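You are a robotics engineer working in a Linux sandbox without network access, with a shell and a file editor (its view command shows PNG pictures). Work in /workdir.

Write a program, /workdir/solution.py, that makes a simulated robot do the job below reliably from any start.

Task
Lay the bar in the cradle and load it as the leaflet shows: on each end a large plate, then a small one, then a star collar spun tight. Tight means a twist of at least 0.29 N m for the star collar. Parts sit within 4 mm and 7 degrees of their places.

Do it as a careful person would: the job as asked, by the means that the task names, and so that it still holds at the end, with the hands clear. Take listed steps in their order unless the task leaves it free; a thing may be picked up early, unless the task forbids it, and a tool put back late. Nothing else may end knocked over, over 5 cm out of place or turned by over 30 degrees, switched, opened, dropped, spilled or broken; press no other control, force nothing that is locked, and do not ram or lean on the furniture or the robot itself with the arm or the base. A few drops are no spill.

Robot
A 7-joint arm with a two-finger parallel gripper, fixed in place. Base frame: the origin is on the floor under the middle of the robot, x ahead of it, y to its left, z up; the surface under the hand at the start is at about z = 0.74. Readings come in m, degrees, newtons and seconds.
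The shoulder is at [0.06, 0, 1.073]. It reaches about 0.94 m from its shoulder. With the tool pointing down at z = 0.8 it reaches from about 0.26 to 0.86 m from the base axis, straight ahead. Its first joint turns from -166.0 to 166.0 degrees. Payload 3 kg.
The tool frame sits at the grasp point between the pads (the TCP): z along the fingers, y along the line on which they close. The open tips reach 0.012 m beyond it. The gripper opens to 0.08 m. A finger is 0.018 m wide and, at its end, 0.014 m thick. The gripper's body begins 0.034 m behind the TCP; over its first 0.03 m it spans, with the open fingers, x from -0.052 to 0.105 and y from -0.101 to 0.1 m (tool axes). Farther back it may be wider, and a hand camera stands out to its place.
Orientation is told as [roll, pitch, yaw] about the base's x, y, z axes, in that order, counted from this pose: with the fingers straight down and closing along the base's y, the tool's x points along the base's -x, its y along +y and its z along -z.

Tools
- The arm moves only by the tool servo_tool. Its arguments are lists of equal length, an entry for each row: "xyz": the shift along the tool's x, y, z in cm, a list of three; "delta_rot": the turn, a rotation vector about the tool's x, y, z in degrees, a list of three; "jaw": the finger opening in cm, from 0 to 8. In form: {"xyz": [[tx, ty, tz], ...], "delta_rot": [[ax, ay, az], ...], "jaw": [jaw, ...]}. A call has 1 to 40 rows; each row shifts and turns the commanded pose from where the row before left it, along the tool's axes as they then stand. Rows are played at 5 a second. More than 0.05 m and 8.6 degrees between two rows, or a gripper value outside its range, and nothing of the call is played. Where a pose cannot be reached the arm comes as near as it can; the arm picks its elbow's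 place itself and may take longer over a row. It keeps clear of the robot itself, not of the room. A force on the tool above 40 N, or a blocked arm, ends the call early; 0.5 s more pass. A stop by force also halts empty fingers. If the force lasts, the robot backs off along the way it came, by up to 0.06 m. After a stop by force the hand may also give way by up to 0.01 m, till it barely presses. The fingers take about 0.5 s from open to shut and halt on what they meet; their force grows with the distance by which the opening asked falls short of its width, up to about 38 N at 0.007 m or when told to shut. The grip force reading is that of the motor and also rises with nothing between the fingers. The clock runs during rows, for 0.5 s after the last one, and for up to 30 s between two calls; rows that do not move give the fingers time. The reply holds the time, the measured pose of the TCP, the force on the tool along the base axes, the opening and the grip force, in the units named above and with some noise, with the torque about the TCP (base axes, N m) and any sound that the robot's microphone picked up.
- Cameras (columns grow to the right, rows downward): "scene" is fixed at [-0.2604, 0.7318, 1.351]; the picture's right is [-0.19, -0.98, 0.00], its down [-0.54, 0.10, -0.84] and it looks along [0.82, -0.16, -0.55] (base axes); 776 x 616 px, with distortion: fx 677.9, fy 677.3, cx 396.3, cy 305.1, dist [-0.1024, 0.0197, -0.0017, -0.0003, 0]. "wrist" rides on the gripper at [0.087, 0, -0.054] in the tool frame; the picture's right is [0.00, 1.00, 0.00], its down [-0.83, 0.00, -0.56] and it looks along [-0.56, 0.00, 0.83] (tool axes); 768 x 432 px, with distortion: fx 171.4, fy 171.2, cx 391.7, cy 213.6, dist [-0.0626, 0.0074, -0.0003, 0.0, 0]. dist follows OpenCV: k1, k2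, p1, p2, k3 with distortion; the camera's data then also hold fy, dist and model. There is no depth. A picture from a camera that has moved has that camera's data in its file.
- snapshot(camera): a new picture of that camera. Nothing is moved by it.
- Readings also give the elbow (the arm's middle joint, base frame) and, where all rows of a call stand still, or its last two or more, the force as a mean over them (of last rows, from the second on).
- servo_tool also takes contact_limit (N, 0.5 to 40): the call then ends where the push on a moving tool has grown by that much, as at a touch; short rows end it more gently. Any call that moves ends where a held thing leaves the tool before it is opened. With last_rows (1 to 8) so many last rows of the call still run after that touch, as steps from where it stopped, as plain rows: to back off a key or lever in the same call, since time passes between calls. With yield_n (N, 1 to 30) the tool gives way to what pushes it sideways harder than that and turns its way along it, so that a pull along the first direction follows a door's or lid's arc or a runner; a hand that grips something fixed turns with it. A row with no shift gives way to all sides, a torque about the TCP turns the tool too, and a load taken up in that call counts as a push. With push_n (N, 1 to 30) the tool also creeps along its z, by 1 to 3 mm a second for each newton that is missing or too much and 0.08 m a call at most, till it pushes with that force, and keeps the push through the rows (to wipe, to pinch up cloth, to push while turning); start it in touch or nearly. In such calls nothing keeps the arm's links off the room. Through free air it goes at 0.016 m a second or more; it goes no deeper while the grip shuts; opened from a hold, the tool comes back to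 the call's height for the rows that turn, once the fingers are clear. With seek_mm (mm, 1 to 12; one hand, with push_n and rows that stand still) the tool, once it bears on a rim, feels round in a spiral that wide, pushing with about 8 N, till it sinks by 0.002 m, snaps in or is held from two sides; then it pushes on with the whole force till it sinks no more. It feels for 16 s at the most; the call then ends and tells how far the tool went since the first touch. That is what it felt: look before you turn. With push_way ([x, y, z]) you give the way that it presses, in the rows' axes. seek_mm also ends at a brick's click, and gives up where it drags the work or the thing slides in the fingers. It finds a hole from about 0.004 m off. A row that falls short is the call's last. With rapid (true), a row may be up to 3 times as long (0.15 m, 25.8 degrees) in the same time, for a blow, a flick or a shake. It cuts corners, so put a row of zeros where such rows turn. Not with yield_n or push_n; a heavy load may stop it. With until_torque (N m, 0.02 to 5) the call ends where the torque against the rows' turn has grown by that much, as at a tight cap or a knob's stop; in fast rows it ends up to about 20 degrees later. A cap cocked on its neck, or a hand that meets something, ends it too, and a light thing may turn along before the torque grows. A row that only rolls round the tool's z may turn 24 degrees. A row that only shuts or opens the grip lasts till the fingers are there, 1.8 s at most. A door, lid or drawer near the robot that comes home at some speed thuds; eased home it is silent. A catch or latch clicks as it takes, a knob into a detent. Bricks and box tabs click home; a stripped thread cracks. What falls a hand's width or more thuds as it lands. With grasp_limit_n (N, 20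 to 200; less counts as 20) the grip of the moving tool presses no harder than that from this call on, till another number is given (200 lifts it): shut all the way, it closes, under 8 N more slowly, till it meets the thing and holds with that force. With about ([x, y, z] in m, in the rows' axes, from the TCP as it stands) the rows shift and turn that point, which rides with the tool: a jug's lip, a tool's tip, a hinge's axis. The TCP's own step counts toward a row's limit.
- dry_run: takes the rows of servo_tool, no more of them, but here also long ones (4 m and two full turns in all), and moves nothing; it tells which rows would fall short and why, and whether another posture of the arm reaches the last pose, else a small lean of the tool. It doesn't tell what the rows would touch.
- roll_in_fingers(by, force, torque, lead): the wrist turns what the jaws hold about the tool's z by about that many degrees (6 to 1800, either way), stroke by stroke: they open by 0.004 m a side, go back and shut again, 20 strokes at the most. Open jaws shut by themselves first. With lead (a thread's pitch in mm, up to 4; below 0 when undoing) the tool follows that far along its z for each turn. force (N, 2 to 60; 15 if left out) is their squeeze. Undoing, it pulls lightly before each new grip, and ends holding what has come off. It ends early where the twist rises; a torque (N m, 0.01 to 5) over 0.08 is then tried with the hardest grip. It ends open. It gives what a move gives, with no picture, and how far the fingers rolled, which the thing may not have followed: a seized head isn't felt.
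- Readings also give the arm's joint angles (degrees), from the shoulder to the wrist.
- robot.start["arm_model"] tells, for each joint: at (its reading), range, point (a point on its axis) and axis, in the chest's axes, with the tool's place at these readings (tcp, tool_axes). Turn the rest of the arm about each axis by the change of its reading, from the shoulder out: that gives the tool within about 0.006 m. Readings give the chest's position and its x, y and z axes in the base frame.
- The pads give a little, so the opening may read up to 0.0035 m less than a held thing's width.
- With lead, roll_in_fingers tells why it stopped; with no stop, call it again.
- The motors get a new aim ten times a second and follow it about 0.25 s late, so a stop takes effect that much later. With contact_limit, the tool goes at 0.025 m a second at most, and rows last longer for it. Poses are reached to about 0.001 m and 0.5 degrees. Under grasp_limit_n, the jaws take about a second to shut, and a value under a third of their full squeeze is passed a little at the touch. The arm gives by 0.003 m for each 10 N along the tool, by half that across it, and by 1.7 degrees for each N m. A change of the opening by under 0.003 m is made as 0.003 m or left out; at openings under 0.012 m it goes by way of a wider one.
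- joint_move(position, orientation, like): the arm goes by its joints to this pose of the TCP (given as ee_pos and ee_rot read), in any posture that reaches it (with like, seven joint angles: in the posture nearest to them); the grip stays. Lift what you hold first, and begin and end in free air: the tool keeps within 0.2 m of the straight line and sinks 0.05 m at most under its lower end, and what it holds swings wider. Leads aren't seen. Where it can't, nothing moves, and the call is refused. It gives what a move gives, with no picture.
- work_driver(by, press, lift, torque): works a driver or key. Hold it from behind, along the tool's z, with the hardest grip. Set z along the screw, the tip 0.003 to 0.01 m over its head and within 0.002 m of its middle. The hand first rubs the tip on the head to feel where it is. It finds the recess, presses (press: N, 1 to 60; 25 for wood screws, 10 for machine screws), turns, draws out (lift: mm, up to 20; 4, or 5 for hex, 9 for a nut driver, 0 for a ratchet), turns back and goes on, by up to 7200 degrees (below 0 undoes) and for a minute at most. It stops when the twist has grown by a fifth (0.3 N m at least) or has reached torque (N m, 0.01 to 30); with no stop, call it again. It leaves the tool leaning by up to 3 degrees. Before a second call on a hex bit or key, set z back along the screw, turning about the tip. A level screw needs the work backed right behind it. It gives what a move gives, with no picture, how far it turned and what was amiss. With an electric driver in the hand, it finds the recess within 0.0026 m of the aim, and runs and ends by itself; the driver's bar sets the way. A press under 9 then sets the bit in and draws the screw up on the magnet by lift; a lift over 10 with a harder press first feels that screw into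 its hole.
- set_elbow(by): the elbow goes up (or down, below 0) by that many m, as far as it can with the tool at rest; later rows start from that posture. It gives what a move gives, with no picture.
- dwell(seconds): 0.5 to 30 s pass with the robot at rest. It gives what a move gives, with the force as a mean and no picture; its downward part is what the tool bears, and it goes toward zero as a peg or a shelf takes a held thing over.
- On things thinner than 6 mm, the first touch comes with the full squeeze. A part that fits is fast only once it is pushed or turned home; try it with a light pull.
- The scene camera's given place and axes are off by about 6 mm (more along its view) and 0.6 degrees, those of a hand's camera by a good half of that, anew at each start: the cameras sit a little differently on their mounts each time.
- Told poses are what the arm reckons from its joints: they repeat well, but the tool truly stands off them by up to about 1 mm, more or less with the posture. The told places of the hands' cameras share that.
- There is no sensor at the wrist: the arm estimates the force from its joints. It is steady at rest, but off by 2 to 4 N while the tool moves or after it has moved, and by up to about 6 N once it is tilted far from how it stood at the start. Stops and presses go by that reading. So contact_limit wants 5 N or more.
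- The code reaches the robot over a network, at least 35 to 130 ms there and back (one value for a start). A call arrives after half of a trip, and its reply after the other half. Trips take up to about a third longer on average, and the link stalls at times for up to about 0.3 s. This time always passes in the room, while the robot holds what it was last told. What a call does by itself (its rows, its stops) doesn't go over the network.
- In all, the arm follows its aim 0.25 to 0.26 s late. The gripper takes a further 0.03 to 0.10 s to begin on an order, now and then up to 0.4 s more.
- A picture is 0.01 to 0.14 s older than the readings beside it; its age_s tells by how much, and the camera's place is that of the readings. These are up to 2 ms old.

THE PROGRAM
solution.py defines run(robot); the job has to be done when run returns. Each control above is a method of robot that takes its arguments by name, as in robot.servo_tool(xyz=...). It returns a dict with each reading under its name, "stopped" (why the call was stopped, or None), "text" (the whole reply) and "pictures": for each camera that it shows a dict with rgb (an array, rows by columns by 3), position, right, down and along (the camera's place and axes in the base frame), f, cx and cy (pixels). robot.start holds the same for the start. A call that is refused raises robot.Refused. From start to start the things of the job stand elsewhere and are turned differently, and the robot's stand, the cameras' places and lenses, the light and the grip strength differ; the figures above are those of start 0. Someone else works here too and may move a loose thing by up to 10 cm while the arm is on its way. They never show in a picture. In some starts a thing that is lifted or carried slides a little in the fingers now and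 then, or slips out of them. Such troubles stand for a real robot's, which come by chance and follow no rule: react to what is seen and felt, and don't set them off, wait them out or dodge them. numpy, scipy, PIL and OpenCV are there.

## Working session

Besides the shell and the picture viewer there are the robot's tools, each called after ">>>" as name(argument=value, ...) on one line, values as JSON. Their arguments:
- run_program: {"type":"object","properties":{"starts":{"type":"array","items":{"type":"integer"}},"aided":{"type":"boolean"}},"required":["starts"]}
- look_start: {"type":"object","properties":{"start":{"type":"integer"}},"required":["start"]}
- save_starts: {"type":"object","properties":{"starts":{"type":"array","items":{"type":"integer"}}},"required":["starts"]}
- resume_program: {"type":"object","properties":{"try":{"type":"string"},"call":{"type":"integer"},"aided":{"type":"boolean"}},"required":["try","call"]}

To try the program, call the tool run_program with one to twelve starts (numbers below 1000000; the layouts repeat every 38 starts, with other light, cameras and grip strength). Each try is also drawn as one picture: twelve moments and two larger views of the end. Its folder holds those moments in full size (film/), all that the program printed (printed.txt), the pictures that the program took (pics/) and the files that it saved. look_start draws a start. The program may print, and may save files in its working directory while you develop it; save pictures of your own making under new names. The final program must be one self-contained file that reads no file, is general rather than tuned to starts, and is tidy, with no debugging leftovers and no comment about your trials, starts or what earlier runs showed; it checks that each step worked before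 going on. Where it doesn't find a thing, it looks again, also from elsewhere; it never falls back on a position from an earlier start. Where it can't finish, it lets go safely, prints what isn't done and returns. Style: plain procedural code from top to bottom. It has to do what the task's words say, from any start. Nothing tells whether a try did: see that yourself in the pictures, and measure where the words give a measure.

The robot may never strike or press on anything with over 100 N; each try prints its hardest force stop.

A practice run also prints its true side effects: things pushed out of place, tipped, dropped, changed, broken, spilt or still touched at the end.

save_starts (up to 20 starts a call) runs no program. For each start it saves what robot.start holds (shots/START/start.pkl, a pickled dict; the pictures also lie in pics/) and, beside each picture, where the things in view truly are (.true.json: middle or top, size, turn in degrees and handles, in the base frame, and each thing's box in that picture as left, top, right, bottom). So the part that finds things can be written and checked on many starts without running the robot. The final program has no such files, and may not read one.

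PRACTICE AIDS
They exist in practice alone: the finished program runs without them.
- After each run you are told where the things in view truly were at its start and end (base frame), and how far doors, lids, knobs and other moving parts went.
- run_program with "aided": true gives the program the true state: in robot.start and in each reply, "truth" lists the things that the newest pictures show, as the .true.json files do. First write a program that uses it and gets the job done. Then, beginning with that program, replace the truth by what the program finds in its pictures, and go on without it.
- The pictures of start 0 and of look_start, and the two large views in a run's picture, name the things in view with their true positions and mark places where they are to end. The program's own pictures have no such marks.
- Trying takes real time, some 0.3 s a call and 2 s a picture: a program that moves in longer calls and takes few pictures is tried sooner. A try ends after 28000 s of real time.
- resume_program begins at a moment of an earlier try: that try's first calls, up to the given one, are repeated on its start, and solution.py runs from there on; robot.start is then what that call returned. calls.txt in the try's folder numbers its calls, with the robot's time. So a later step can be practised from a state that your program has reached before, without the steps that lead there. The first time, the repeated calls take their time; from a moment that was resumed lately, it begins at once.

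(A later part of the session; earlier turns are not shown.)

```bash
cd /workdir && wc -l src/*.py && cat build.sh && cat src/a_head.py src/b_models.py
```

```text
   94 src/a_head.py
   33 src/b_models.py
  246 src/c_vision.py
  140 src/d_motion.py
  210 src/e_scene.py
  403 src/f_job.py
   38 src/g_run.py
 1164 total
#!/bin/bash
# build.sh [dev [experiment.py]]
cd /workdir; cat src/*.py > solution.py
[ -n "$2" ] && cat $2 >> solution.py
[ -n "$1" ] && cat tools/dev.py >> solution.py
python -m py_compile solution.py && wc -l solution.py
"""Lay the dumbbell bar in its cradle, load the plates and spin the star collars tight."""
from collections import namedtuple
from types import SimpleNamespace

import cv2
import numpy as np
from scipy.ndimage import gaussian_filter, map_coordinates
from scipy.optimize import least_squares
from scipy.spatial.transform import Rotation

AXIS, ACROSS, UP = np.eye(3)
SIDES = (-1, 1)
TOOL_DOWN = np.diag([-1.0, 1.0, -1.0])
SHOULDER = np.array([0.06, 0.0, 1.073])
TABLE = 0.74
BAR_HEIGHT = 0.8245
HOVER = 0.895


class Trouble(Exception):
    """A step did not work."""


# ---------------------------------------------------------------- geometry

def unit(v):
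    return np.asarray(v, float) / np.linalg.norm(v)


def rotation(degrees):
    return Rotation.from_rotvec(degrees, degrees=True).as_matrix()


def turn(axis, degrees):
    return rotation(unit(axis) * degrees)


def swing(a, b):
    """The smallest turn from direction a to direction b, as a rotation vector in degrees."""
    axis = np.cross(a, b)
    size = np.linalg.norm(axis)
    return axis / max(size, 1e-9) * np.degrees(np.arctan2(size, a @ b))


def level(degrees):
    return np.array([np.cos(np.radians(degrees)), np.sin(np.radians(degrees)), 0.0])


def heading(v):
    return np.degrees(np.arctan2(v[1], v[0]))


def wrap(degrees, period=360):
    return (degrees + period / 2) % period - period / 2


def bearing(p):
    return heading(p - SHOULDER)


def reach(p):
    return np.linalg.norm((p - SHOULDER)[..., :2], axis=-1)


def at_height(p, z):
    return np.array([p[0], p[1], z])


def pointing_down(yaw):
    """The tool's attitude with the fingers down and the camera looking toward this heading."""
    return turn(UP, yaw) @ TOOL_DOWN


def lattice(xs, ys, zs):
    return np.stack(np.meshgrid(xs, ys, zs, indexing="ij"), -1).reshape(-1, 3)


def box(x0, x1, y0, y1, z0, z1):
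    return lattice((x0, x1), (y0, y1), (z0, z1))


def lathe(radius, x0, x1, bevel=0.0):
    rings = [(x0, radius - bevel), (x1, radius - bevel)] + [(x0 + bevel, radius), (x1 - bevel, radius)] * (bevel > 0)
    return np.array([[x, *(r * level(a)[:2])] for x, r in rings for a in np.arange(0, 360, 7.5)])


def corners_of(shape):
    return np.vstack([corners for _, corners in shape])


def placed(solids, p, R=np.eye(3)):
    return [(material, p + corners @ R.T) for material, corners in solids]


# ---------------------------------------------------------------- shapes
# A shape is a list of convex solids, each with its material. Its x runs along the bar or the bore.

PRONG = ((0.0147, 0.07), (0.024, 0.07), (0.024, 0.096), (0.019, 0.096), (0.0147, 0.089))
LOBE = [(0, 0)] + [(0.0231 + 0.003 * np.cos(np.radians(6 * a))) * level(a)[:2] for a in range(-30, 31, 5)]
CRADLE = ([("green", box(-0.065, 0.065, -0.08, 0.08, 0, 0.0102))]
          + [("green", box(s * 0.042, s * 0.0537, -0.024, 0.024, 0.01, 0.07)) for s in SIDES]
          + [("green", np.array([[s * x, t * y, z] for x in (0.042, 0.0537) for y, z in PRONG]))
             for s in SIDES for t in SIDES])
BAR = ([("black", lathe(0.0139, -0.0558, 0.0558))]
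       + [("chrome", lathe(0.0218, s * 0.0558, s * 0.0612)) for s in SIDES]
       + [("chrome", lathe(0.0118, s * 0.0612, s * 0.1078)) for s in SIDES])
LARGE = [("teal", lathe(0.046, -0.0065, 0.0065, bevel=0.0015))]
SMALL = [("orange", lathe(0.036, -0.0058, 0.0058, bevel=0.0015))]
COLLAR = ([("chrome", np.array([[x, y, z] for x in (-0.0062, 0.0062) for y, z in LOBE]) @ turn(AXIS, a))
           for a in range(0, 360, 60)] + [("chrome", lathe(0.0175, -0.009, 0.009))])
STAND = ([("wood", box(-0.08, 0.08, -0.045, 0.045, 0, 0.006))]
         + [("wood", box(x - 0.003, x + 0.003, -0.04, 0.04, 0.006, 0.022))
            for x in (-0.062, -0.042, -0.0095, 0.0092, 0.039, 0.0645)])
LEAFLET = [("paper", lattice(np.linspace(-0.21, 0.21, 15), np.linspace(0.006, 0.32, 12), [0]) @ turn(AXIS, -54))]
HAND = [box(-0.02, 0.02, -0.1, 0.1, -0.05, -0.034), box(-0.032, 0.032, -0.1, 0.1, -0.1, -0.05),
        box(0.02, 0.105, -0.03, 0.03, -0.1, -0.034), box(-0.055, 0.055, -0.055, 0.055, -0.27, -0.064)]
PADS = np.array([[-0.0006, s * 0.0455, 0.0026] for s in SIDES])
HEADINGS = [turn(UP, a) for a in range(0, 360, 10)]

# Where the parts stand in a stand, how far from the bar's middle they belong, and the thread's pitch.
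SLOTS = {"large plate": np.array([-0.052, 0, 0.054]), "small plate": np.array([0, 0, 0.044]),
         "collar": np.array([0.052, 0, 0.032])}
SEATS = {"large plate": 0.0675, "small plate": 0.08, "collar": 0.0945}
BORE = 0.0128
PITCH = 0.002
TIGHT = 0.29
TRIES = [(0, 0.0003)] * 2 + [(r * level(a))[:2] for r in (0.0022, 0.004) for a in range(90, 450, 60)]
```

```bash
cd /workdir && cat src/c_vision.py src/d_motion.py
```

```text
# ---------------------------------------------------------------- seeing

def ramp(x, zero, one):
    return np.clip((x - zero) / (one - zero), 0, 1)


def make_view(picture, shift=np.zeros(3)):
    """A picture with its camera, moved by shift along its own axes, and maps: of each material's colour,
    of the edges (complex, their direction doubled) and of the grey glints by which chrome shows."""
    rgb = picture["rgb"].astype(np.float32) + 4
    grey = rgb.mean(2)
    low, high = np.percentile(grey, [55, 90])
    rgb /= np.median(rgb[(grey >= low) & (grey <= high)], 0)
    log = np.log(cv2.GaussianBlur(rgb, (0, 0), 0.9))
    red, blue, light = log[..., 0] - log[..., 1], log[..., 2] - log[..., 1], log[..., 1]
    neutral = ramp(blue, -0.13, -0.07) * ramp(red, 0.11, 0.06)
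    maps = {
        "teal": ramp(red, -0.2, -0.32),
        "orange": ramp(red, 0.26, 0.36),
        "green": ramp(red, -0.05, -0.1) * ramp(red, -0.32, -0.22) * ramp(light, -0.1, -0.25),
        "black": ramp(light, -0.55, -0.8) * ramp(red, -0.12, -0.07) * neutral,
        "wood": ramp(blue, -0.07, -0.13) * ramp(red, 0.36, 0.26) * ramp(light, -0.25, -0.45),
    }
    down, right = np.gradient(log, axis=(0, 1))
    slope = right + 1j * down
    plain = slope[..., 1] * cv2.erode(neutral * ramp(red, -0.11, -0.06), np.ones((3, 3)))
    busy = gaussian_filter(abs(plain) ** 2, 4) - abs(gaussian_filter(plain ** 2, 4))
    axes = np.array([picture["right"], picture["down"], picture["along"]])
    return {"eye": np.array(picture["position"]) + shift @ axes, "axes": axes, "picture": picture, "maps": maps,
            "rgb": cv2.GaussianBlur(rgb, (0, 0), 0.6), "last_row": 325 if picture["f"] < 400 else grey.shape[0],
            "edges": (slope ** 2).mean(2) / ((abs(slope) ** 2).mean(2) + 0.015 ** 2),
            "glints": ramp(np.sqrt(abs(busy)), 0.006, 0.042), "fingers": []}


def project(view, points):
    lens = view["picture"]
    q = (points - view["eye"]) @ view["axes"].T
    depth = np.maximum(q[..., 2], 1e-3)
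    x, y = q[..., 0] / depth, q[..., 1] / depth
    k1, k2, p1, p2, k3 = lens["dist"]
    r2 = x * x + y * y
    gain = 1 + r2 * (k1 + r2 * (k2 + r2 * k3))
    pixels = np.stack([lens["f"] * (x * gain + 2 * p1 * x * y + p2 * (r2 + 2 * x * x)) + lens["cx"],
                       lens["fy"] * (y * gain + p1 * (r2 + 2 * y * y) + 2 * p2 * x * y) + lens["cy"]], -1)
    return np.where((r2 < 7)[..., None], pixels, -1.0)


def in_view(view, pixels):
    return (pixels > 1).all(-1) & (pixels < [view["rgb"].shape[1] - 2, view["last_row"] - 2]).all(-1)


def sample(image, pixels):
    return map_coordinates(image, [pixels[..., 1], pixels[..., 0]], order=1, mode="nearest")


def camera_shift(pictures, p, R):
    """How far the wrist camera is off its told place, from where the open pads show. p, R: the last tool pose."""
    grey = np.max([g / np.median(g) for g in (picture["rgb"].mean(2) for picture in pictures)], 0)
    seen = []
    for left in (260, 395):
        part = cv2.GaussianBlur(grey, (0, 0), 0.6)[240:325, left:left + 135]
        square = np.ones((5, 5))
        dark = cv2.morphologyEx((part < 0.62).astype(np.uint8), cv2.MORPH_OPEN, square)
        count, labels, stats, _ = cv2.connectedComponentsWithStats(dark)
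        if count < 2:
            raise Trouble("the finger pads do not show")
        pad = labels == 1 + stats[1:, cv2.CC_STAT_AREA].argmax()
        black, white = np.median(part[pad]), np.maximum(cv2.dilate(part, square), 0.7)
        weight = cv2.dilate(pad.astype(np.uint8), square) * ramp((part - black) / (white - black), 0.7, 0.3)
        rows, columns = np.indices(part.shape)
        seen += [left + np.average(columns, weights=weight), 240 + np.average(rows, weights=weight)]
    view = make_view(pictures[-1])
    return least_squares(lambda shift: project(view, p + PADS @ R.T - shift @ view["axes"]).ravel() - seen,
                         np.zeros(3), x_scale=1e-3).x


def silhouettes(view, solids):
    """For each solid in front of the camera: its material, rim corners, their flat image, and its distance."""
    found = []
    for material, corners in solids:
        q = (corners - view["eye"]) @ view["axes"].T
        if q[:, 2].min() > 0.01:
            flat = view["picture"]["f"] * q[:, :2] / q[:, 2:]
            ring = cv2.convexHull(flat.astype(np.float32), returnPoints=False).ravel()
            ring = np.append(ring, ring[0])
            found.append((material, corners[ring], flat[ring], np.linalg.norm(q.mean(0))))
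    return found


def outline(view, solids, others=()):
    """Points on the visible rim of the solids, with their pixel normals, material by material."""
    own = silhouettes(view, solids)
    covers = own + silhouettes(view, list(others) + view["fingers"])
    found = []
    for material, corners, flat, _ in own:
        run = np.append(0, np.cumsum(np.linalg.norm(np.diff(flat, axis=0), axis=1)))
        marks = np.linspace(0, run[-1], int(np.clip(run[-1] / 2.5, 12, 150)), endpoint=False) + 0.3
        points, ahead = (np.stack([np.interp(m, run, c) for c in corners.T], 1) for m in (marks, marks + 0.05))
        q = (points - view["eye"]) @ view["axes"].T
        spots = view["picture"]["f"] * q[:, :2] / q[:, 2:]
        pixels = project(view, points)
        keep = in_view(view, pixels) & (points[:, 2] > TABLE + 0.004)
        low, high = flat.min(0), flat.max(0)
        for other, _, rim, distance in covers:
            if rim is not flat and (rim.min(0) < high).all() and (rim.max(0) > low).all():
                side = np.diff(rim, axis=0)
                inward = np.stack([-side[:, 1], side[:, 0]], 1) / (np.linalg.norm(side, axis=1)[:, None] + 1e-9)
                covered = (spots @ inward.T - (rim[:-1] * inward).sum(1)).min(1) > -1.0
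                keep &= ~(covered & ((other == material) | (distance < np.linalg.norm(q, axis=1))))
        tangent = project(view, ahead) - pixels
        normal = np.stack([tangent[:, 1], -tangent[:, 0]], 1) / (np.linalg.norm(tangent, axis=1)[:, None] + 1e-12)
        found.append((material, points[keep], normal[keep]))
    return found


def edge_offsets(view, material, pixels, normals, span):
    """How far along each normal the material's edge lies, and how clear that edge is."""
    steps = np.arange(-span - 3, span + 3.01, 0.5)
    line = pixels[:, None] + steps[None, :, None] * normals[:, None]
    colour = np.stack([sample(view["rgb"][..., k], line) for k in range(3)], -1)
    slope = np.linalg.norm(colour[:, 7:-5] - colour[:, 5:-7], axis=-1)
    clear = np.zeros_like(slope)
    clear[:, 1:-1] = (slope[:, 1:-1] >= slope[:, :-2]) & (slope[:, 1:-1] > slope[:, 2:])
    clear *= ramp(slope, 0.015, 0.08)
    if material in view["maps"]:
        member = sample(view["maps"][material], line)
        clear *= np.maximum(member[:, :-12], member[:, 2:-10]) * (1 - 0.8 * member[:, 12:])
    best = (clear * (0.2 + slope) * np.exp(-0.7 * (steps[6:-6] / span) ** 2)).argmax(1).clip(1, slope.shape[1] - 2)
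    a, b, c = (slope[np.arange(len(best)), best + k] for k in (-1, 0, 1))
    fine = np.clip(0.25 * (a - c) / np.minimum(a - 2 * b + c, -1e-6), -0.25, 0.25)
    return steps[6:-6][best] + fine, clear[np.arange(len(best)), best]


def fit(views, shape, p, R, freedom, others=(), spans=(10, 8, 6, 4, 3, 2, 2), axes=None):
    """Move a shape onto the edges in the views. Gives the share of its rim that was seen there, and its pose.

    freedom is the doubt in the first guess along (mm) and about (degrees) the axes, by default its own."""
    scale = np.array(freedom, float) * np.repeat([0.001, np.pi / 180], 3)
    state, share = np.zeros(6), 0.0
    for span in spans:
        frame = R if axes is None else axes
        slopes, errors, weights = [np.zeros((0, 6))], [[]], [[]]
        for view in views:
            for material, points, normals in outline(view, placed(shape, p, R), others):
                pixels = project(view, points)
                offset, clear = edge_offsets(view, material, pixels, normals, span)
                moves = list(frame.T) + [np.cross(axis, points - p) for axis in frame.T]
                slopes.append(np.stack([((project(view, points + 1e-5 * m) - pixels) * normals).sum(1) / 1e-5
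                                        for m in moves], 1) * scale)
                errors.append(offset)
                weights.append(clear)
        slopes, errors, weights = (np.concatenate(x) for x in (slopes, errors, weights))
        if len(errors) < 10:
            return 0.0, p, R
        step = np.zeros(6)
        for spread in np.geomspace(span, 0.25 * span, 6):
            w = weights / (1 + ((errors - slopes @ step) / spread) ** 2) ** 2
            step = np.linalg.solve(slopes.T @ (slopes * w[:, None]) + 4 * np.eye(6),
                                   slopes.T @ (w * errors) - 4 * state)
        state += step
        p, R = p + frame @ (step * scale)[:3], Rotation.from_rotvec(frame @ (step * scale)[3:]).as_matrix() @ R
        share = np.mean((weights > 0.25) & (abs(errors - slopes @ step) < 1.0))
    return share, p, R


def contrast(view, shape, spots, R):
    """For each spot: the sum over the shape's rim of its colour just inside less just outside, and the count."""
    middle = spots.mean(0)
    margin = max(2.0, 0.005 * view["picture"]["f"] / np.linalg.norm(middle - view["eye"]))
    total, count = np.zeros(len(spots)), 0
    for material, points, normals in outline(view, placed(shape, middle, R)):
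        if material in view["maps"]:
            pixels = project(view, spots[:, None] + points[::3] - middle)
            inside, outside = (sample(view["maps"][material], pixels + s * margin * normals[::3]) for s in SIDES)
            total, count = total + (inside - outside).sum(1), count + pixels.shape[1]
    return total, count


def search(views, shape, centre, radius, attitudes, count=4):
    """The likeliest poses of a shape about a centre and at its height, by colour alone, best first."""
    size = np.ptp(shape[0][1], axis=0).max()
    steps = np.arange(-radius - size, radius + size, 0.006)
    grid = centre + np.stack(np.meshgrid(steps, steps, [0.0]), -1)[:, :, 0]
    pixels = [project(view, grid) for view in views]
    seen = np.array([in_view(view, px) for view, px in zip(views, pixels)])
    colour = np.array([sample(view["maps"].get(shape[0][0], view["glints"]), px) for view, px in zip(views, pixels)])
    agreed = ((colour * seen).sum(0) / np.maximum(seen.sum(0), min(2, len(views)))) ** 2
    rough = cv2.GaussianBlur(agreed, (0, 0), 2.5) - cv2.GaussianBlur(agreed, (0, 0), size / 0.012)
    rough[(np.linalg.norm(grid - centre, axis=-1) > radius) | (reach(grid) > 0.93)] = -1
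    found = []
    for _ in range(count):
        distance = np.linalg.norm(grid - grid.reshape(-1, 3)[rough.argmax()], axis=-1)
        spots, scores = grid[distance < 0.5 * size], []
        for R in attitudes:
            totals, counts = zip(*(contrast(view, shape, spots, R) for view in views))
            scores.append(sum(totals) / max(sum(counts), 15))
        k, n = np.unravel_index(np.argmax(scores), np.shape(scores))
        rough[(distance < 0.4 * size) | (np.linalg.norm(grid - spots[n], axis=-1) < 0.7 * size)] = -1
        found.append((scores[k][n], spots[n], attitudes[k]))
    found.sort(key=lambda f: -f[0])
    return [f for i, f in enumerate(found) if all(np.linalg.norm(f[1] - g[1]) > 0.7 * size for g in found[:i])]


def find(views, shape, centre, radius, attitudes=HEADINGS, count=4):
    """Poses of a shape that stands on the table, found by colour and borne out by its edges, best first."""
    found = [fit(views, shape, p, R, (6, 6, 0.01, 0.01, 0.01, 6), spans=(6, 5, 4, 3, 2, 2))
             for score, p, R in search(views, shape, centre, radius, attitudes, count) if score > 0.2]
    return sorted((f for f in found if f[0] > 0.35), key=lambda f: -f[0])


def best_match(views, shape, spots, R):
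    """The spot at which a shape's rim and bore lie most along the edges in the views: the score and the pose."""
    middle, total, count = spots.mean(0), np.zeros(len(spots)), 20 * len(views)
    for view in views:
        face = corners_of(shape)[:, 0].max() * np.sign((view["eye"] - middle) @ R[:, 0])
        bore = [("bore", lathe(BORE, face, face))] * int(abs(face) < 0.01)
        for _, points, normals in outline(view, placed(shape, middle, R)) + outline(view, placed(bore, middle, R)):
            pixels = project(view, spots[:, None] + points - middle)
            seen = in_view(view, pixels)
            columns, rows = np.moveaxis(np.round(pixels).astype(int) * seen[..., None], -1, 0)
            total += ((view["edges"][rows, columns] * seen) @ (normals @ [1, -1j]) ** 2).real
            count += len(points)
    return total.max() / count, spots[total.argmax()], R


def any_pose(views, shape, place, others, seeds):
    """How a fallen shape lies or leans about a place, unless one of the seeds (spots, attitude) does better."""
    corners = corners_of(shape)
    if shape is BAR:
        attitudes = [turn(UP, a) @ turn(ACROSS, tilt) for tilt in (0, 6, 15) for a in range(0, 360, 8)]
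    else:
        attitudes = [turn(UP, a) @ turn(ACROSS, tilt) for tilt, step in ((90, 360), (70, 60), (45, 30), (22, 24), (0, 20))
                     for a in range(0, 360 if tilt else 180, step)]
    steps, fine = np.arange(-0.016, 0.017, 0.002), np.arange(-2, 3) * 0.0012
    seeds = seeds + [(at_height(place, TABLE + lift - (corners @ R[2]).min()) + lattice(steps, steps, [0]), R)
                     for R in attitudes for lift in (0.001, 0.009, 0.02)]
    found = [best_match(views, shape, spots, R @ turn(AXIS, a))
             for spots, R in seeds for a in ((0, 20, 40) if shape is COLLAR else (0,))]
    for keep, size in ((10, 9), (5, 5), (3, 5)):
        found = [max((best_match(views, shape, p + lattice(fine, fine, fine), R @ rotation(size * axis))
                      for axis in (0 * UP, *np.eye(3), *-np.eye(3))), key=lambda f: f[0])
                 for _, p, R in sorted(found, key=lambda f: -f[0])[:keep]]
    found = [fit(views, shape, p, R, (3, 3, 3, 6, 6, 6), others, spans=(3, 3, 2, 2)) for _, p, R in found]
    return max((best_match(views, shape, p[None], R) for _, p, R in found), key=lambda f: f[0])


# ---------------------------------------------------------------- moving
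# A pose is a pair of a point and a rotation matrix. The scene maps names to things, each with its shape,
# its pose (p, R) and what it is on: a stand, the cradle, the hand, or None for the table.
# A grip is a pose of the tool in a thing's own axes, with its cost, the opening on the way in, the width
# when shut, and whether a part can go on the bar in it.
Grip = namedtuple("Grip", "cost p R opening width direct", defaults=(0, True))


def tool_pose(reading):
    R = Rotation.from_euler("xyz", reading["ee_rot"], degrees=True).as_matrix() @ TOOL_DOWN
    return np.array(reading["ee_pos"]), R


def shifted(pose, by):
    return pose[0] + by, pose[1]


def move(arm, *poses, jaw=None, step=0.03, rest=0, **options):
    """Go through the poses in straight lines, then rest. False where the arm was stopped or fell short."""
    arm.jaw = arm.jaw if jaw is None else jaw
    (p, R), rows = arm.aim, []
    for goal, attitude in poses:
        angle = np.degrees(Rotation.from_matrix(R.T @ attitude).magnitude())
        for left in range(int(max(np.linalg.norm(goal - p) / step, angle / 7.6)) + 1, 0, -1):
            shift = np.round(100 * R.T @ (goal - p) / left, 2)
            spin = np.round(Rotation.from_matrix(R.T @ attitude).as_rotvec(degrees=True) / left, 2)
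            rows.append((shift.tolist(), spin.tolist()))
            p, R = p + R @ shift / 100, R @ rotation(spin)
    rows += [([0, 0, 0], [0, 0, 0])] * rest
    arm.aim = p, R
    for first in range(0, len(rows), 40):
        xyz, spins = map(list, zip(*rows[first:first + 40]))
        arm.reading = arm.robot.servo_tool(xyz=xyz, delta_rot=spins, jaw=[100 * arm.jaw] * len(xyz), **options)
        if arm.reading["stopped"] or "out of reach" in arm.reading["text"]:
            arm.aim = tool_pose(arm.reading)
            return False
    return True


def grip(arm, opening):
    move(arm, jaw=opening, rest=2)
    return arm.reading["width"]


def settle(arm, pose, **options):
    """Go to a pose in free air and take out what the readings show to be left over."""
    for _ in range(2):
        arrived = move(arm, pose, rest=1, **options)
        arm.aim = tool_pose(arm.reading)
        if not arrived:
            return False
    return True


def shortfall(arm, pose, direction):
    return (pose[0] - tool_pose(arm.reading)[0]) @ direction


def wrist_room(pose):
    """What is left of the arm's stretch (m) at a pose, and the roll of the wrist (degrees) there."""
    p, R = pose
    x, y, z = (SHOULDER - p + 0.207 * R[:, 2]) @ R
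    return 0.708 - np.hypot(z, np.hypot(x, y) - 0.088), 45 + wrap(heading((x, y)) - 45)


def fingers(opening):
    return [box(-0.009, 0.009, s * opening / 2, s * (opening / 2 + 0.014), -0.034, 0.012) for s in SIDES]


def with_load(scene, base):
    return [base] + [name for name, thing in scene.items() if thing.on == base]


def solids_of(scene, but=()):
    return [solid for name, t in scene.items() if name not in but for solid in placed(t.shape, t.p, t.R)]


def obstacles(scene, but=()):
    """Points on and between the corners of the things that are not in the hand."""
    solids = solids_of(scene, [*but, *with_load(scene, "hand")])
    points = np.vstack([np.zeros(3)] + [c + part * (np.roll(c, k, 0) - c) for _, c in solids
                                        for k in (1, 2, len(c) // 2) for part in np.arange(0, 1, 0.15)])
    return points[np.unique(np.round(points / 0.005), axis=0, return_index=True)[1]]


def clearance(points, pose, bodies, floor=TABLE):
    """The least gap (below 0: overlap) between the points or the floor and boxes that ride with the tool."""
    p, R = pose
    local, gaps = (points - p) @ R, []
    for body in bodies:
        beyond = np.maximum(body.min(0) - local, local - body.max(0))
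        gaps += [(np.linalg.norm(beyond.clip(0), axis=1) + beyond.max(1).clip(None, 0)).min(),
                 (p[2] + body @ R[2]).min() - floor]
    return min(gaps)


def choose(scene, name, grips):
    """The cheapest of the grips that is in reach and clear of other things."""
    thing, points = scene[name], obstacles(scene, but=[name])

    def merit(choice):
        pose = thing.p + thing.R @ choice.p, thing.R @ choice.R
        stretch, roll = wrist_room(pose)
        fault = min(0, stretch + 0.004, (142 - abs(roll - 45)) / 1000, clearance(points, pose, HAND) - 0.006,
                    clearance(points, pose, fingers(choice.opening)))
        return 1e4 * fault - choice.cost - 0.02 * abs(roll - 20)

    return max(grips, key=merit)


def way(start, goal):
    """Poses from one to the other, with the wrist turning the way round that its joint allows."""
    ends = []
    for p, R in (start, goal):
        lean = swing(-UP, R[:, 2])
        yaw = heading(-rotation(-lean) @ R[:, 0])
        ends.append(np.array([*p, *lean, bearing(p) + 45 + wrap(yaw - bearing(p) - 45)]))
    change = ends[1] - ends[0]
    count = int(max(np.linalg.norm(change[:3]) / 0.028, np.linalg.norm(change[3:]) / 7)) + 2
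    return [(x[:3], rotation(x[3:6]) @ pointing_down(x[6])) for x in np.linspace(*ends, count)]


def travel(arm, scene, goal, jaw=None):
    """Go to a pose by the lowest way that keeps the hand and its load clear of everything."""
    half = max(arm.reading["width"], jaw or 0) / 2 + 0.02
    bodies = HAND + [box(-0.01, 0.01, -half, half, -0.034, 0.012)]
    for thing in scene.values():
        if thing.on == "hand":
            bodies += [corners for _, corners in placed(thing.shape, *arm.hold)]
    points = obstacles(scene)
    wanted = min(0.015, clearance(points, arm.aim, bodies), clearance(points, goal, bodies)) - 0.002
    for lift in np.arange(0, 0.15, 0.02):
        poses = way(shifted(arm.aim, lift * UP), shifted(goal, lift * UP))
        if min(clearance(points, pose, bodies) for pose in poses) > max(wanted, 0.004):
            break
    if not move(arm, *poses, goal, jaw=jaw, rest=1):
        raise Trouble(arm.reading["stopped"] or "the place is out of reach")
    arm.aim = tool_pose(arm.reading)
```

```bash
cd /workdir && cat src/e_scene.py
```

```text
# ---------------------------------------------------------------- keeping track of things

def look(arm):
    view = make_view(arm.robot.snapshot(camera="wrist")["pictures"]["wrist"], arm.shift)
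    half = arm.reading["width"] / 2
    fingers = [("finger", box(-0.01, 0.01, s * half, s * (half + 0.018), -0.034, 0.012)) for s in SIDES]
    view["fingers"] = placed(fingers, *tool_pose(arm.reading))
    return view


def joint_shape(scene, names):
    """The things as one shape, in the axes of the first."""
    first = scene[names[0]]
    return [solid for name in names
            for solid in placed(scene[name].shape, (scene[name].p - first.p) @ first.R, first.R.T @ scene[name].R)]


def put(scene, names, p, R):
    """Give the first thing this pose, and take the others along."""
    origin, change = scene[names[0]].p, R @ scene[names[0]].R.T
    for name in names:
        scene[name].p = p + change @ (scene[name].p - origin)
        scene[name].R = Rotation.from_matrix(change @ scene[name].R).as_matrix()


def measure(views, scene, names, freedom, least=0.35, shifts=(0,), **options):
    """Fit things that move as one, and note their new pose if enough of their rim was seen."""
    first, shape, others = scene[names[0]], joint_shape(scene, names), solids_of(scene, but=[*names, "leaflet"])
    fits = [fit(views, shape, first.p + shift, first.R, freedom, others, **options) for shift in shifts]
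    share, p, R = max(fits, key=lambda f: f[0] + 0.04 * (f is fits[0]))
    if share > least:
        put(scene, names, p, R)
    return share > least


def lookouts(centre):
    """Poses from which the wrist camera sees the table about a place, from three sides."""
    az = bearing(centre)
    middle = at_height(SHOULDER + level(az) * np.clip(reach(centre) - 0.12, 0.45, 0.68), 1.0)
    return [(middle + level(az + 90) * 0.1 * s, pointing_down(az + 50 * s)) for s in (-1, 0, 1)]


def look_round(arm, scene, centre):
    views = []
    for pose in lookouts(centre):
        travel(arm, scene, pose)
        views.append(look(arm))
    return views


def look_closely(arm, scene, place):
    az, views = bearing(place), []
    for yaw in (-80, 0, 80):
        travel(arm, scene, (at_height(SHOULDER + level(az) * min(reach(place), 0.78), 0.9), pointing_down(az + yaw)))
        views.append(look(arm))
    return views


def locate(arm, scene, base, views=None):
    """Bring up to date the place of a thing on the table and its load. Where it has gone, look round for it."""
    names, thing = with_load(scene, base), scene[base]
    views = views or [look(arm)]
    if measure(views, scene, names, (4, 4, 0, 0, 0, 3), least=0.42, axes=np.eye(3)):
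        return views
    attitudes = [turn(UP, a) @ thing.R for a in range(-60, 61, 10)]
    found = find(views, joint_shape(scene, names), thing.p, 0.14, attitudes)
    if not found:
        views = look_round(arm, scene, thing.p)
        found = find(views, joint_shape(scene, names), thing.p, 0.25, attitudes, count=6)
    if not found:
        raise Trouble(f"the {base} was not found")
    put(scene, names, *found[0][1:])
    return views


def hover(arm, scene, name, grips):
    """Hold the hand over a thing, freshly measured from there. Gives the grip and the pose in which to take it."""
    thing = scene[name]
    for _ in range(5):
        choice = choose(scene, name, grips)
        above = at_height(thing.p + thing.R @ choice.p, HOVER), thing.R @ choice.R
        travel(arm, scene, above, jaw=choice.opening)
        views = locate(arm, scene, thing.on or name)
        if thing.on and not measure(views, scene, [name], (1, 3, 0, 5, 0, 2), spans=(6, 4, 3, 2, 2)):
            raise Trouble(f"the {name} is not in its place")
        if len(views) == 1 and np.linalg.norm((thing.p + thing.R @ choice.p - above[0])[:2]) < 0.015:
            return choice, (thing.p + thing.R @ choice.p, thing.R @ choice.R)
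    raise Trouble(f"the {name} could not be pinned down")


def outward(scene, name):
    """The direction from the middle of the cradle to the end that a part belongs on."""
    u = scene["cradle"].R[:, 0]
    leftward = u * np.sign(u @ level(bearing(scene["cradle"].p) + 90))
    return leftward if name.startswith("left") else -leftward


def likely_places(views, scene, shape, centre, radius):
    """Places about a centre where a shape's material shows and no known thing accounts for it, best first."""
    material, steps = shape[0][0], np.arange(-radius - 0.1, radius + 0.1, 0.004)
    grid = at_height(centre, 0.762) + lattice(steps, steps, [0])
    known = [solid for solid in solids_of(scene) if solid[0] in (material, "black")]
    votes, seen = 0, 0
    for view in views:
        free = np.ones_like(view["glints"], np.float32)
        for _, rim, _, _ in silhouettes(view, known + view["fingers"]):
            if (project(view, rim) != -1).all():
                cv2.fillConvexPoly(free, project(view, rim).astype(np.int32), 0)
        pixels = project(view, grid)
        weight = in_view(view, pixels) * sample(cv2.erode(free, np.ones((7, 7))), pixels)
        votes += weight * np.sqrt(sample(view["maps"].get(material, view["glints"]), pixels))
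        seen += weight
    x, y, _ = ((grid - scene["leaflet"].p) @ scene["leaflet"].R).T
    agreed = ((votes / np.maximum(seen, 2)) ** 4 * ((abs(x) > 0.22) | (y < 0))).reshape(len(steps), -1)
    size = np.ptp(corners_of([solid for solid in shape if solid[0] == material]), axis=0).max()
    distance = np.linalg.norm((grid - centre)[:, :2], axis=1)
    score = (gaussian_filter(agreed, size / 0.016) - gaussian_filter(agreed, size / 0.004)).ravel()
    score *= np.exp(-distance / 0.4) * (distance < radius) * (reach(grid) < 0.95)
    places = []
    while score.max() > 0.04 and len(places) < 3:
        places.append(grid[score.argmax()])
        score[np.linalg.norm(grid - places[-1], axis=1) < size] = 0
    return places


def note_pose(scene, name, p, R):
    """Note how a thing was found: on the bar, back in its slot, or loose."""
    thing, (side, _, kind) = scene[name], name.partition(" ")
    R = R @ turn(UP, 180 * (R[2, 0] < 0))
    R = max((R @ turn(AXIS, a) for a in range(0, 360, 60 if thing.shape is COLLAR else 3)), key=lambda R: R[2, 2])
    thing.p, thing.R, thing.on = p, R, None
    if kind:
        bar, stand, axis = scene["bar"], scene[f"{side} stand"], R[:, 0]
        for base, centre in (("cradle", bar.p + (p - bar.p) @ bar.R[:, 0] * bar.R[:, 0]),
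                             (f"{side} stand", stand.p + stand.R @ SLOTS[kind])):
            u = scene[base].R[:, 0] * np.sign(scene[base].R[:, 0] @ axis)
            if np.linalg.norm(p - centre) < 0.005 and u @ axis > 0.97:
                thing.p, thing.R, thing.on = centre, rotation(swing(axis, u)) @ R, base
        half = corners_of(thing.shape)[:, 0].max()
        if axis @ UP > 0.98 and p[2] < TABLE + half + 0.003:
            thing.p, thing.R = at_height(p, TABLE + half), rotation(swing(axis, UP)) @ R


def find_again(arm, scene, name):
    """Search about its last known place for a thing that has fallen or gone astray."""
    thing, cradle = scene[name], scene["cradle"]
    rest = {other: scene[other] for other in scene if other != name}
    seats = at_height(cradle.p, BAR_HEIGHT) + np.outer(np.arange(-0.02, 0.021, 0.002) + 0.09 * (name != "bar"),
                                                       outward(scene, name))
    for aside in (0, 0.2, -0.2):
        views = look_round(arm, rest, thing.p + aside * level(bearing(thing.p) + 90))
        places = likely_places(views, rest, thing.shape, thing.p, 0.35)
        for place in [seats[10]] * int(np.linalg.norm(seats[10] - thing.p) < 0.06) + places:
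            views = look_closely(arm, rest, place)
            place = (likely_places(views, rest, thing.shape, place, 0.04) + [place])[0]
            score, p, R = any_pose(views, thing.shape, place, solids_of(rest, but=["leaflet"]), [(seats, cradle.R)])
            if score > 0.42:
                return note_pose(scene, name, p, R)
    raise Trouble(f"the {name} was not found")


def find_leaflet(views, scene):
    """The leaflet stands behind the cradle. Its room is how far before it the table is known to reach."""
    across = heading(scene["right stand"].p - scene["left stand"].p)
    spots = [lattice(np.arange(x, x + 0.08, 0.005), np.arange(0.06, 0.17, 0.004), [0])
             for x in np.arange(-0.24, 0.2, 0.08)]
    attitudes = [turn(UP, across + a) for a in range(-20, 21, 2)]
    _, p, R = max((best_match(views, LEAFLET, scene["cradle"].p + part @ R.T, R) for R in attitudes for part in spots),
                  key=lambda f: f[0])
    return SimpleNamespace(shape=LEAFLET, p=p, R=R, on=None, room=(p - scene["bar"].p) @ R[:, 1])


def survey(arm):
    """Find the cradle, the bar, the two stands with their parts and the leaflet, and set the wrist camera right."""
    scene, pictures = {}, dict(arm.robot.start["pictures"])
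    first = pictures["wrist"]
    for attempt in range(4):
        views = [make_view(picture) for picture in pictures.values()]
        score, centre, _ = search(views, CRADLE, np.array([0.4, 0.2, TABLE]), 0.8, HEADINGS[:18], count=6)[0]
        if score > 0.28:
            break
        p = at_height(arm.aim[0], 1.1)
        travel(arm, scene, (p, pointing_down(bearing(p) + 60 * (attempt - 1))))
        pictures = {camera: arm.robot.snapshot(camera=camera)["pictures"][camera] for camera in pictures}
    else:
        raise Trouble("the cradle was not found")
    pictures = [view["picture"] for view in look_round(arm, scene, centre)]
    arm.shift = camera_shift([first] + pictures, *tool_pose(arm.reading))
    views = [make_view(picture, arm.shift) for picture in pictures]
    loaded = LARGE + placed(SMALL, SLOTS["small plate"] - SLOTS["large plate"]) + placed(STAND, -SLOTS["large plate"])
    for aside in (-0.12, 0.12, None):
        cradles = find(views, CRADLE, centre, 0.15, HEADINGS[:18])
        bars = find(views, BAR, at_height(centre, 0.762), 0.35, HEADINGS[:18], count=6)
        stands = find(views, loaded, centre + SLOTS["large plate"][2] * UP, 0.55)[:2]
        if cradles and bars and bars[0][0] > 0.45 and len(stands) == 2:
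            break
        if aside is None:
            raise Trouble("the cradle, the bar and both stands were not all found")
        views = look_round(arm, scene, centre + aside * level(bearing(centre) + 90))
    scene["cradle"] = SimpleNamespace(shape=CRADLE, p=cradles[0][1], R=cradles[0][2], on=None)
    scene["bar"] = SimpleNamespace(shape=BAR, p=bars[0][1], R=bars[0][2], on=None)
    for side, (_, p, R) in zip(("right", "left"), sorted(stands, key=lambda stand: bearing(stand[1]))):
        p = p - R @ SLOTS["large plate"]
        scene[f"{side} stand"] = SimpleNamespace(shape=STAND, p=p, R=R, on=None)
        for kind, shape in (("large plate", LARGE), ("small plate", SMALL), ("collar", COLLAR)):
            scene[f"{side} {kind}"] = SimpleNamespace(shape=shape, p=p + R @ SLOTS[kind], R=R, on=f"{side} stand")
    scene["leaflet"] = find_leaflet(views, scene)
    return scene
```

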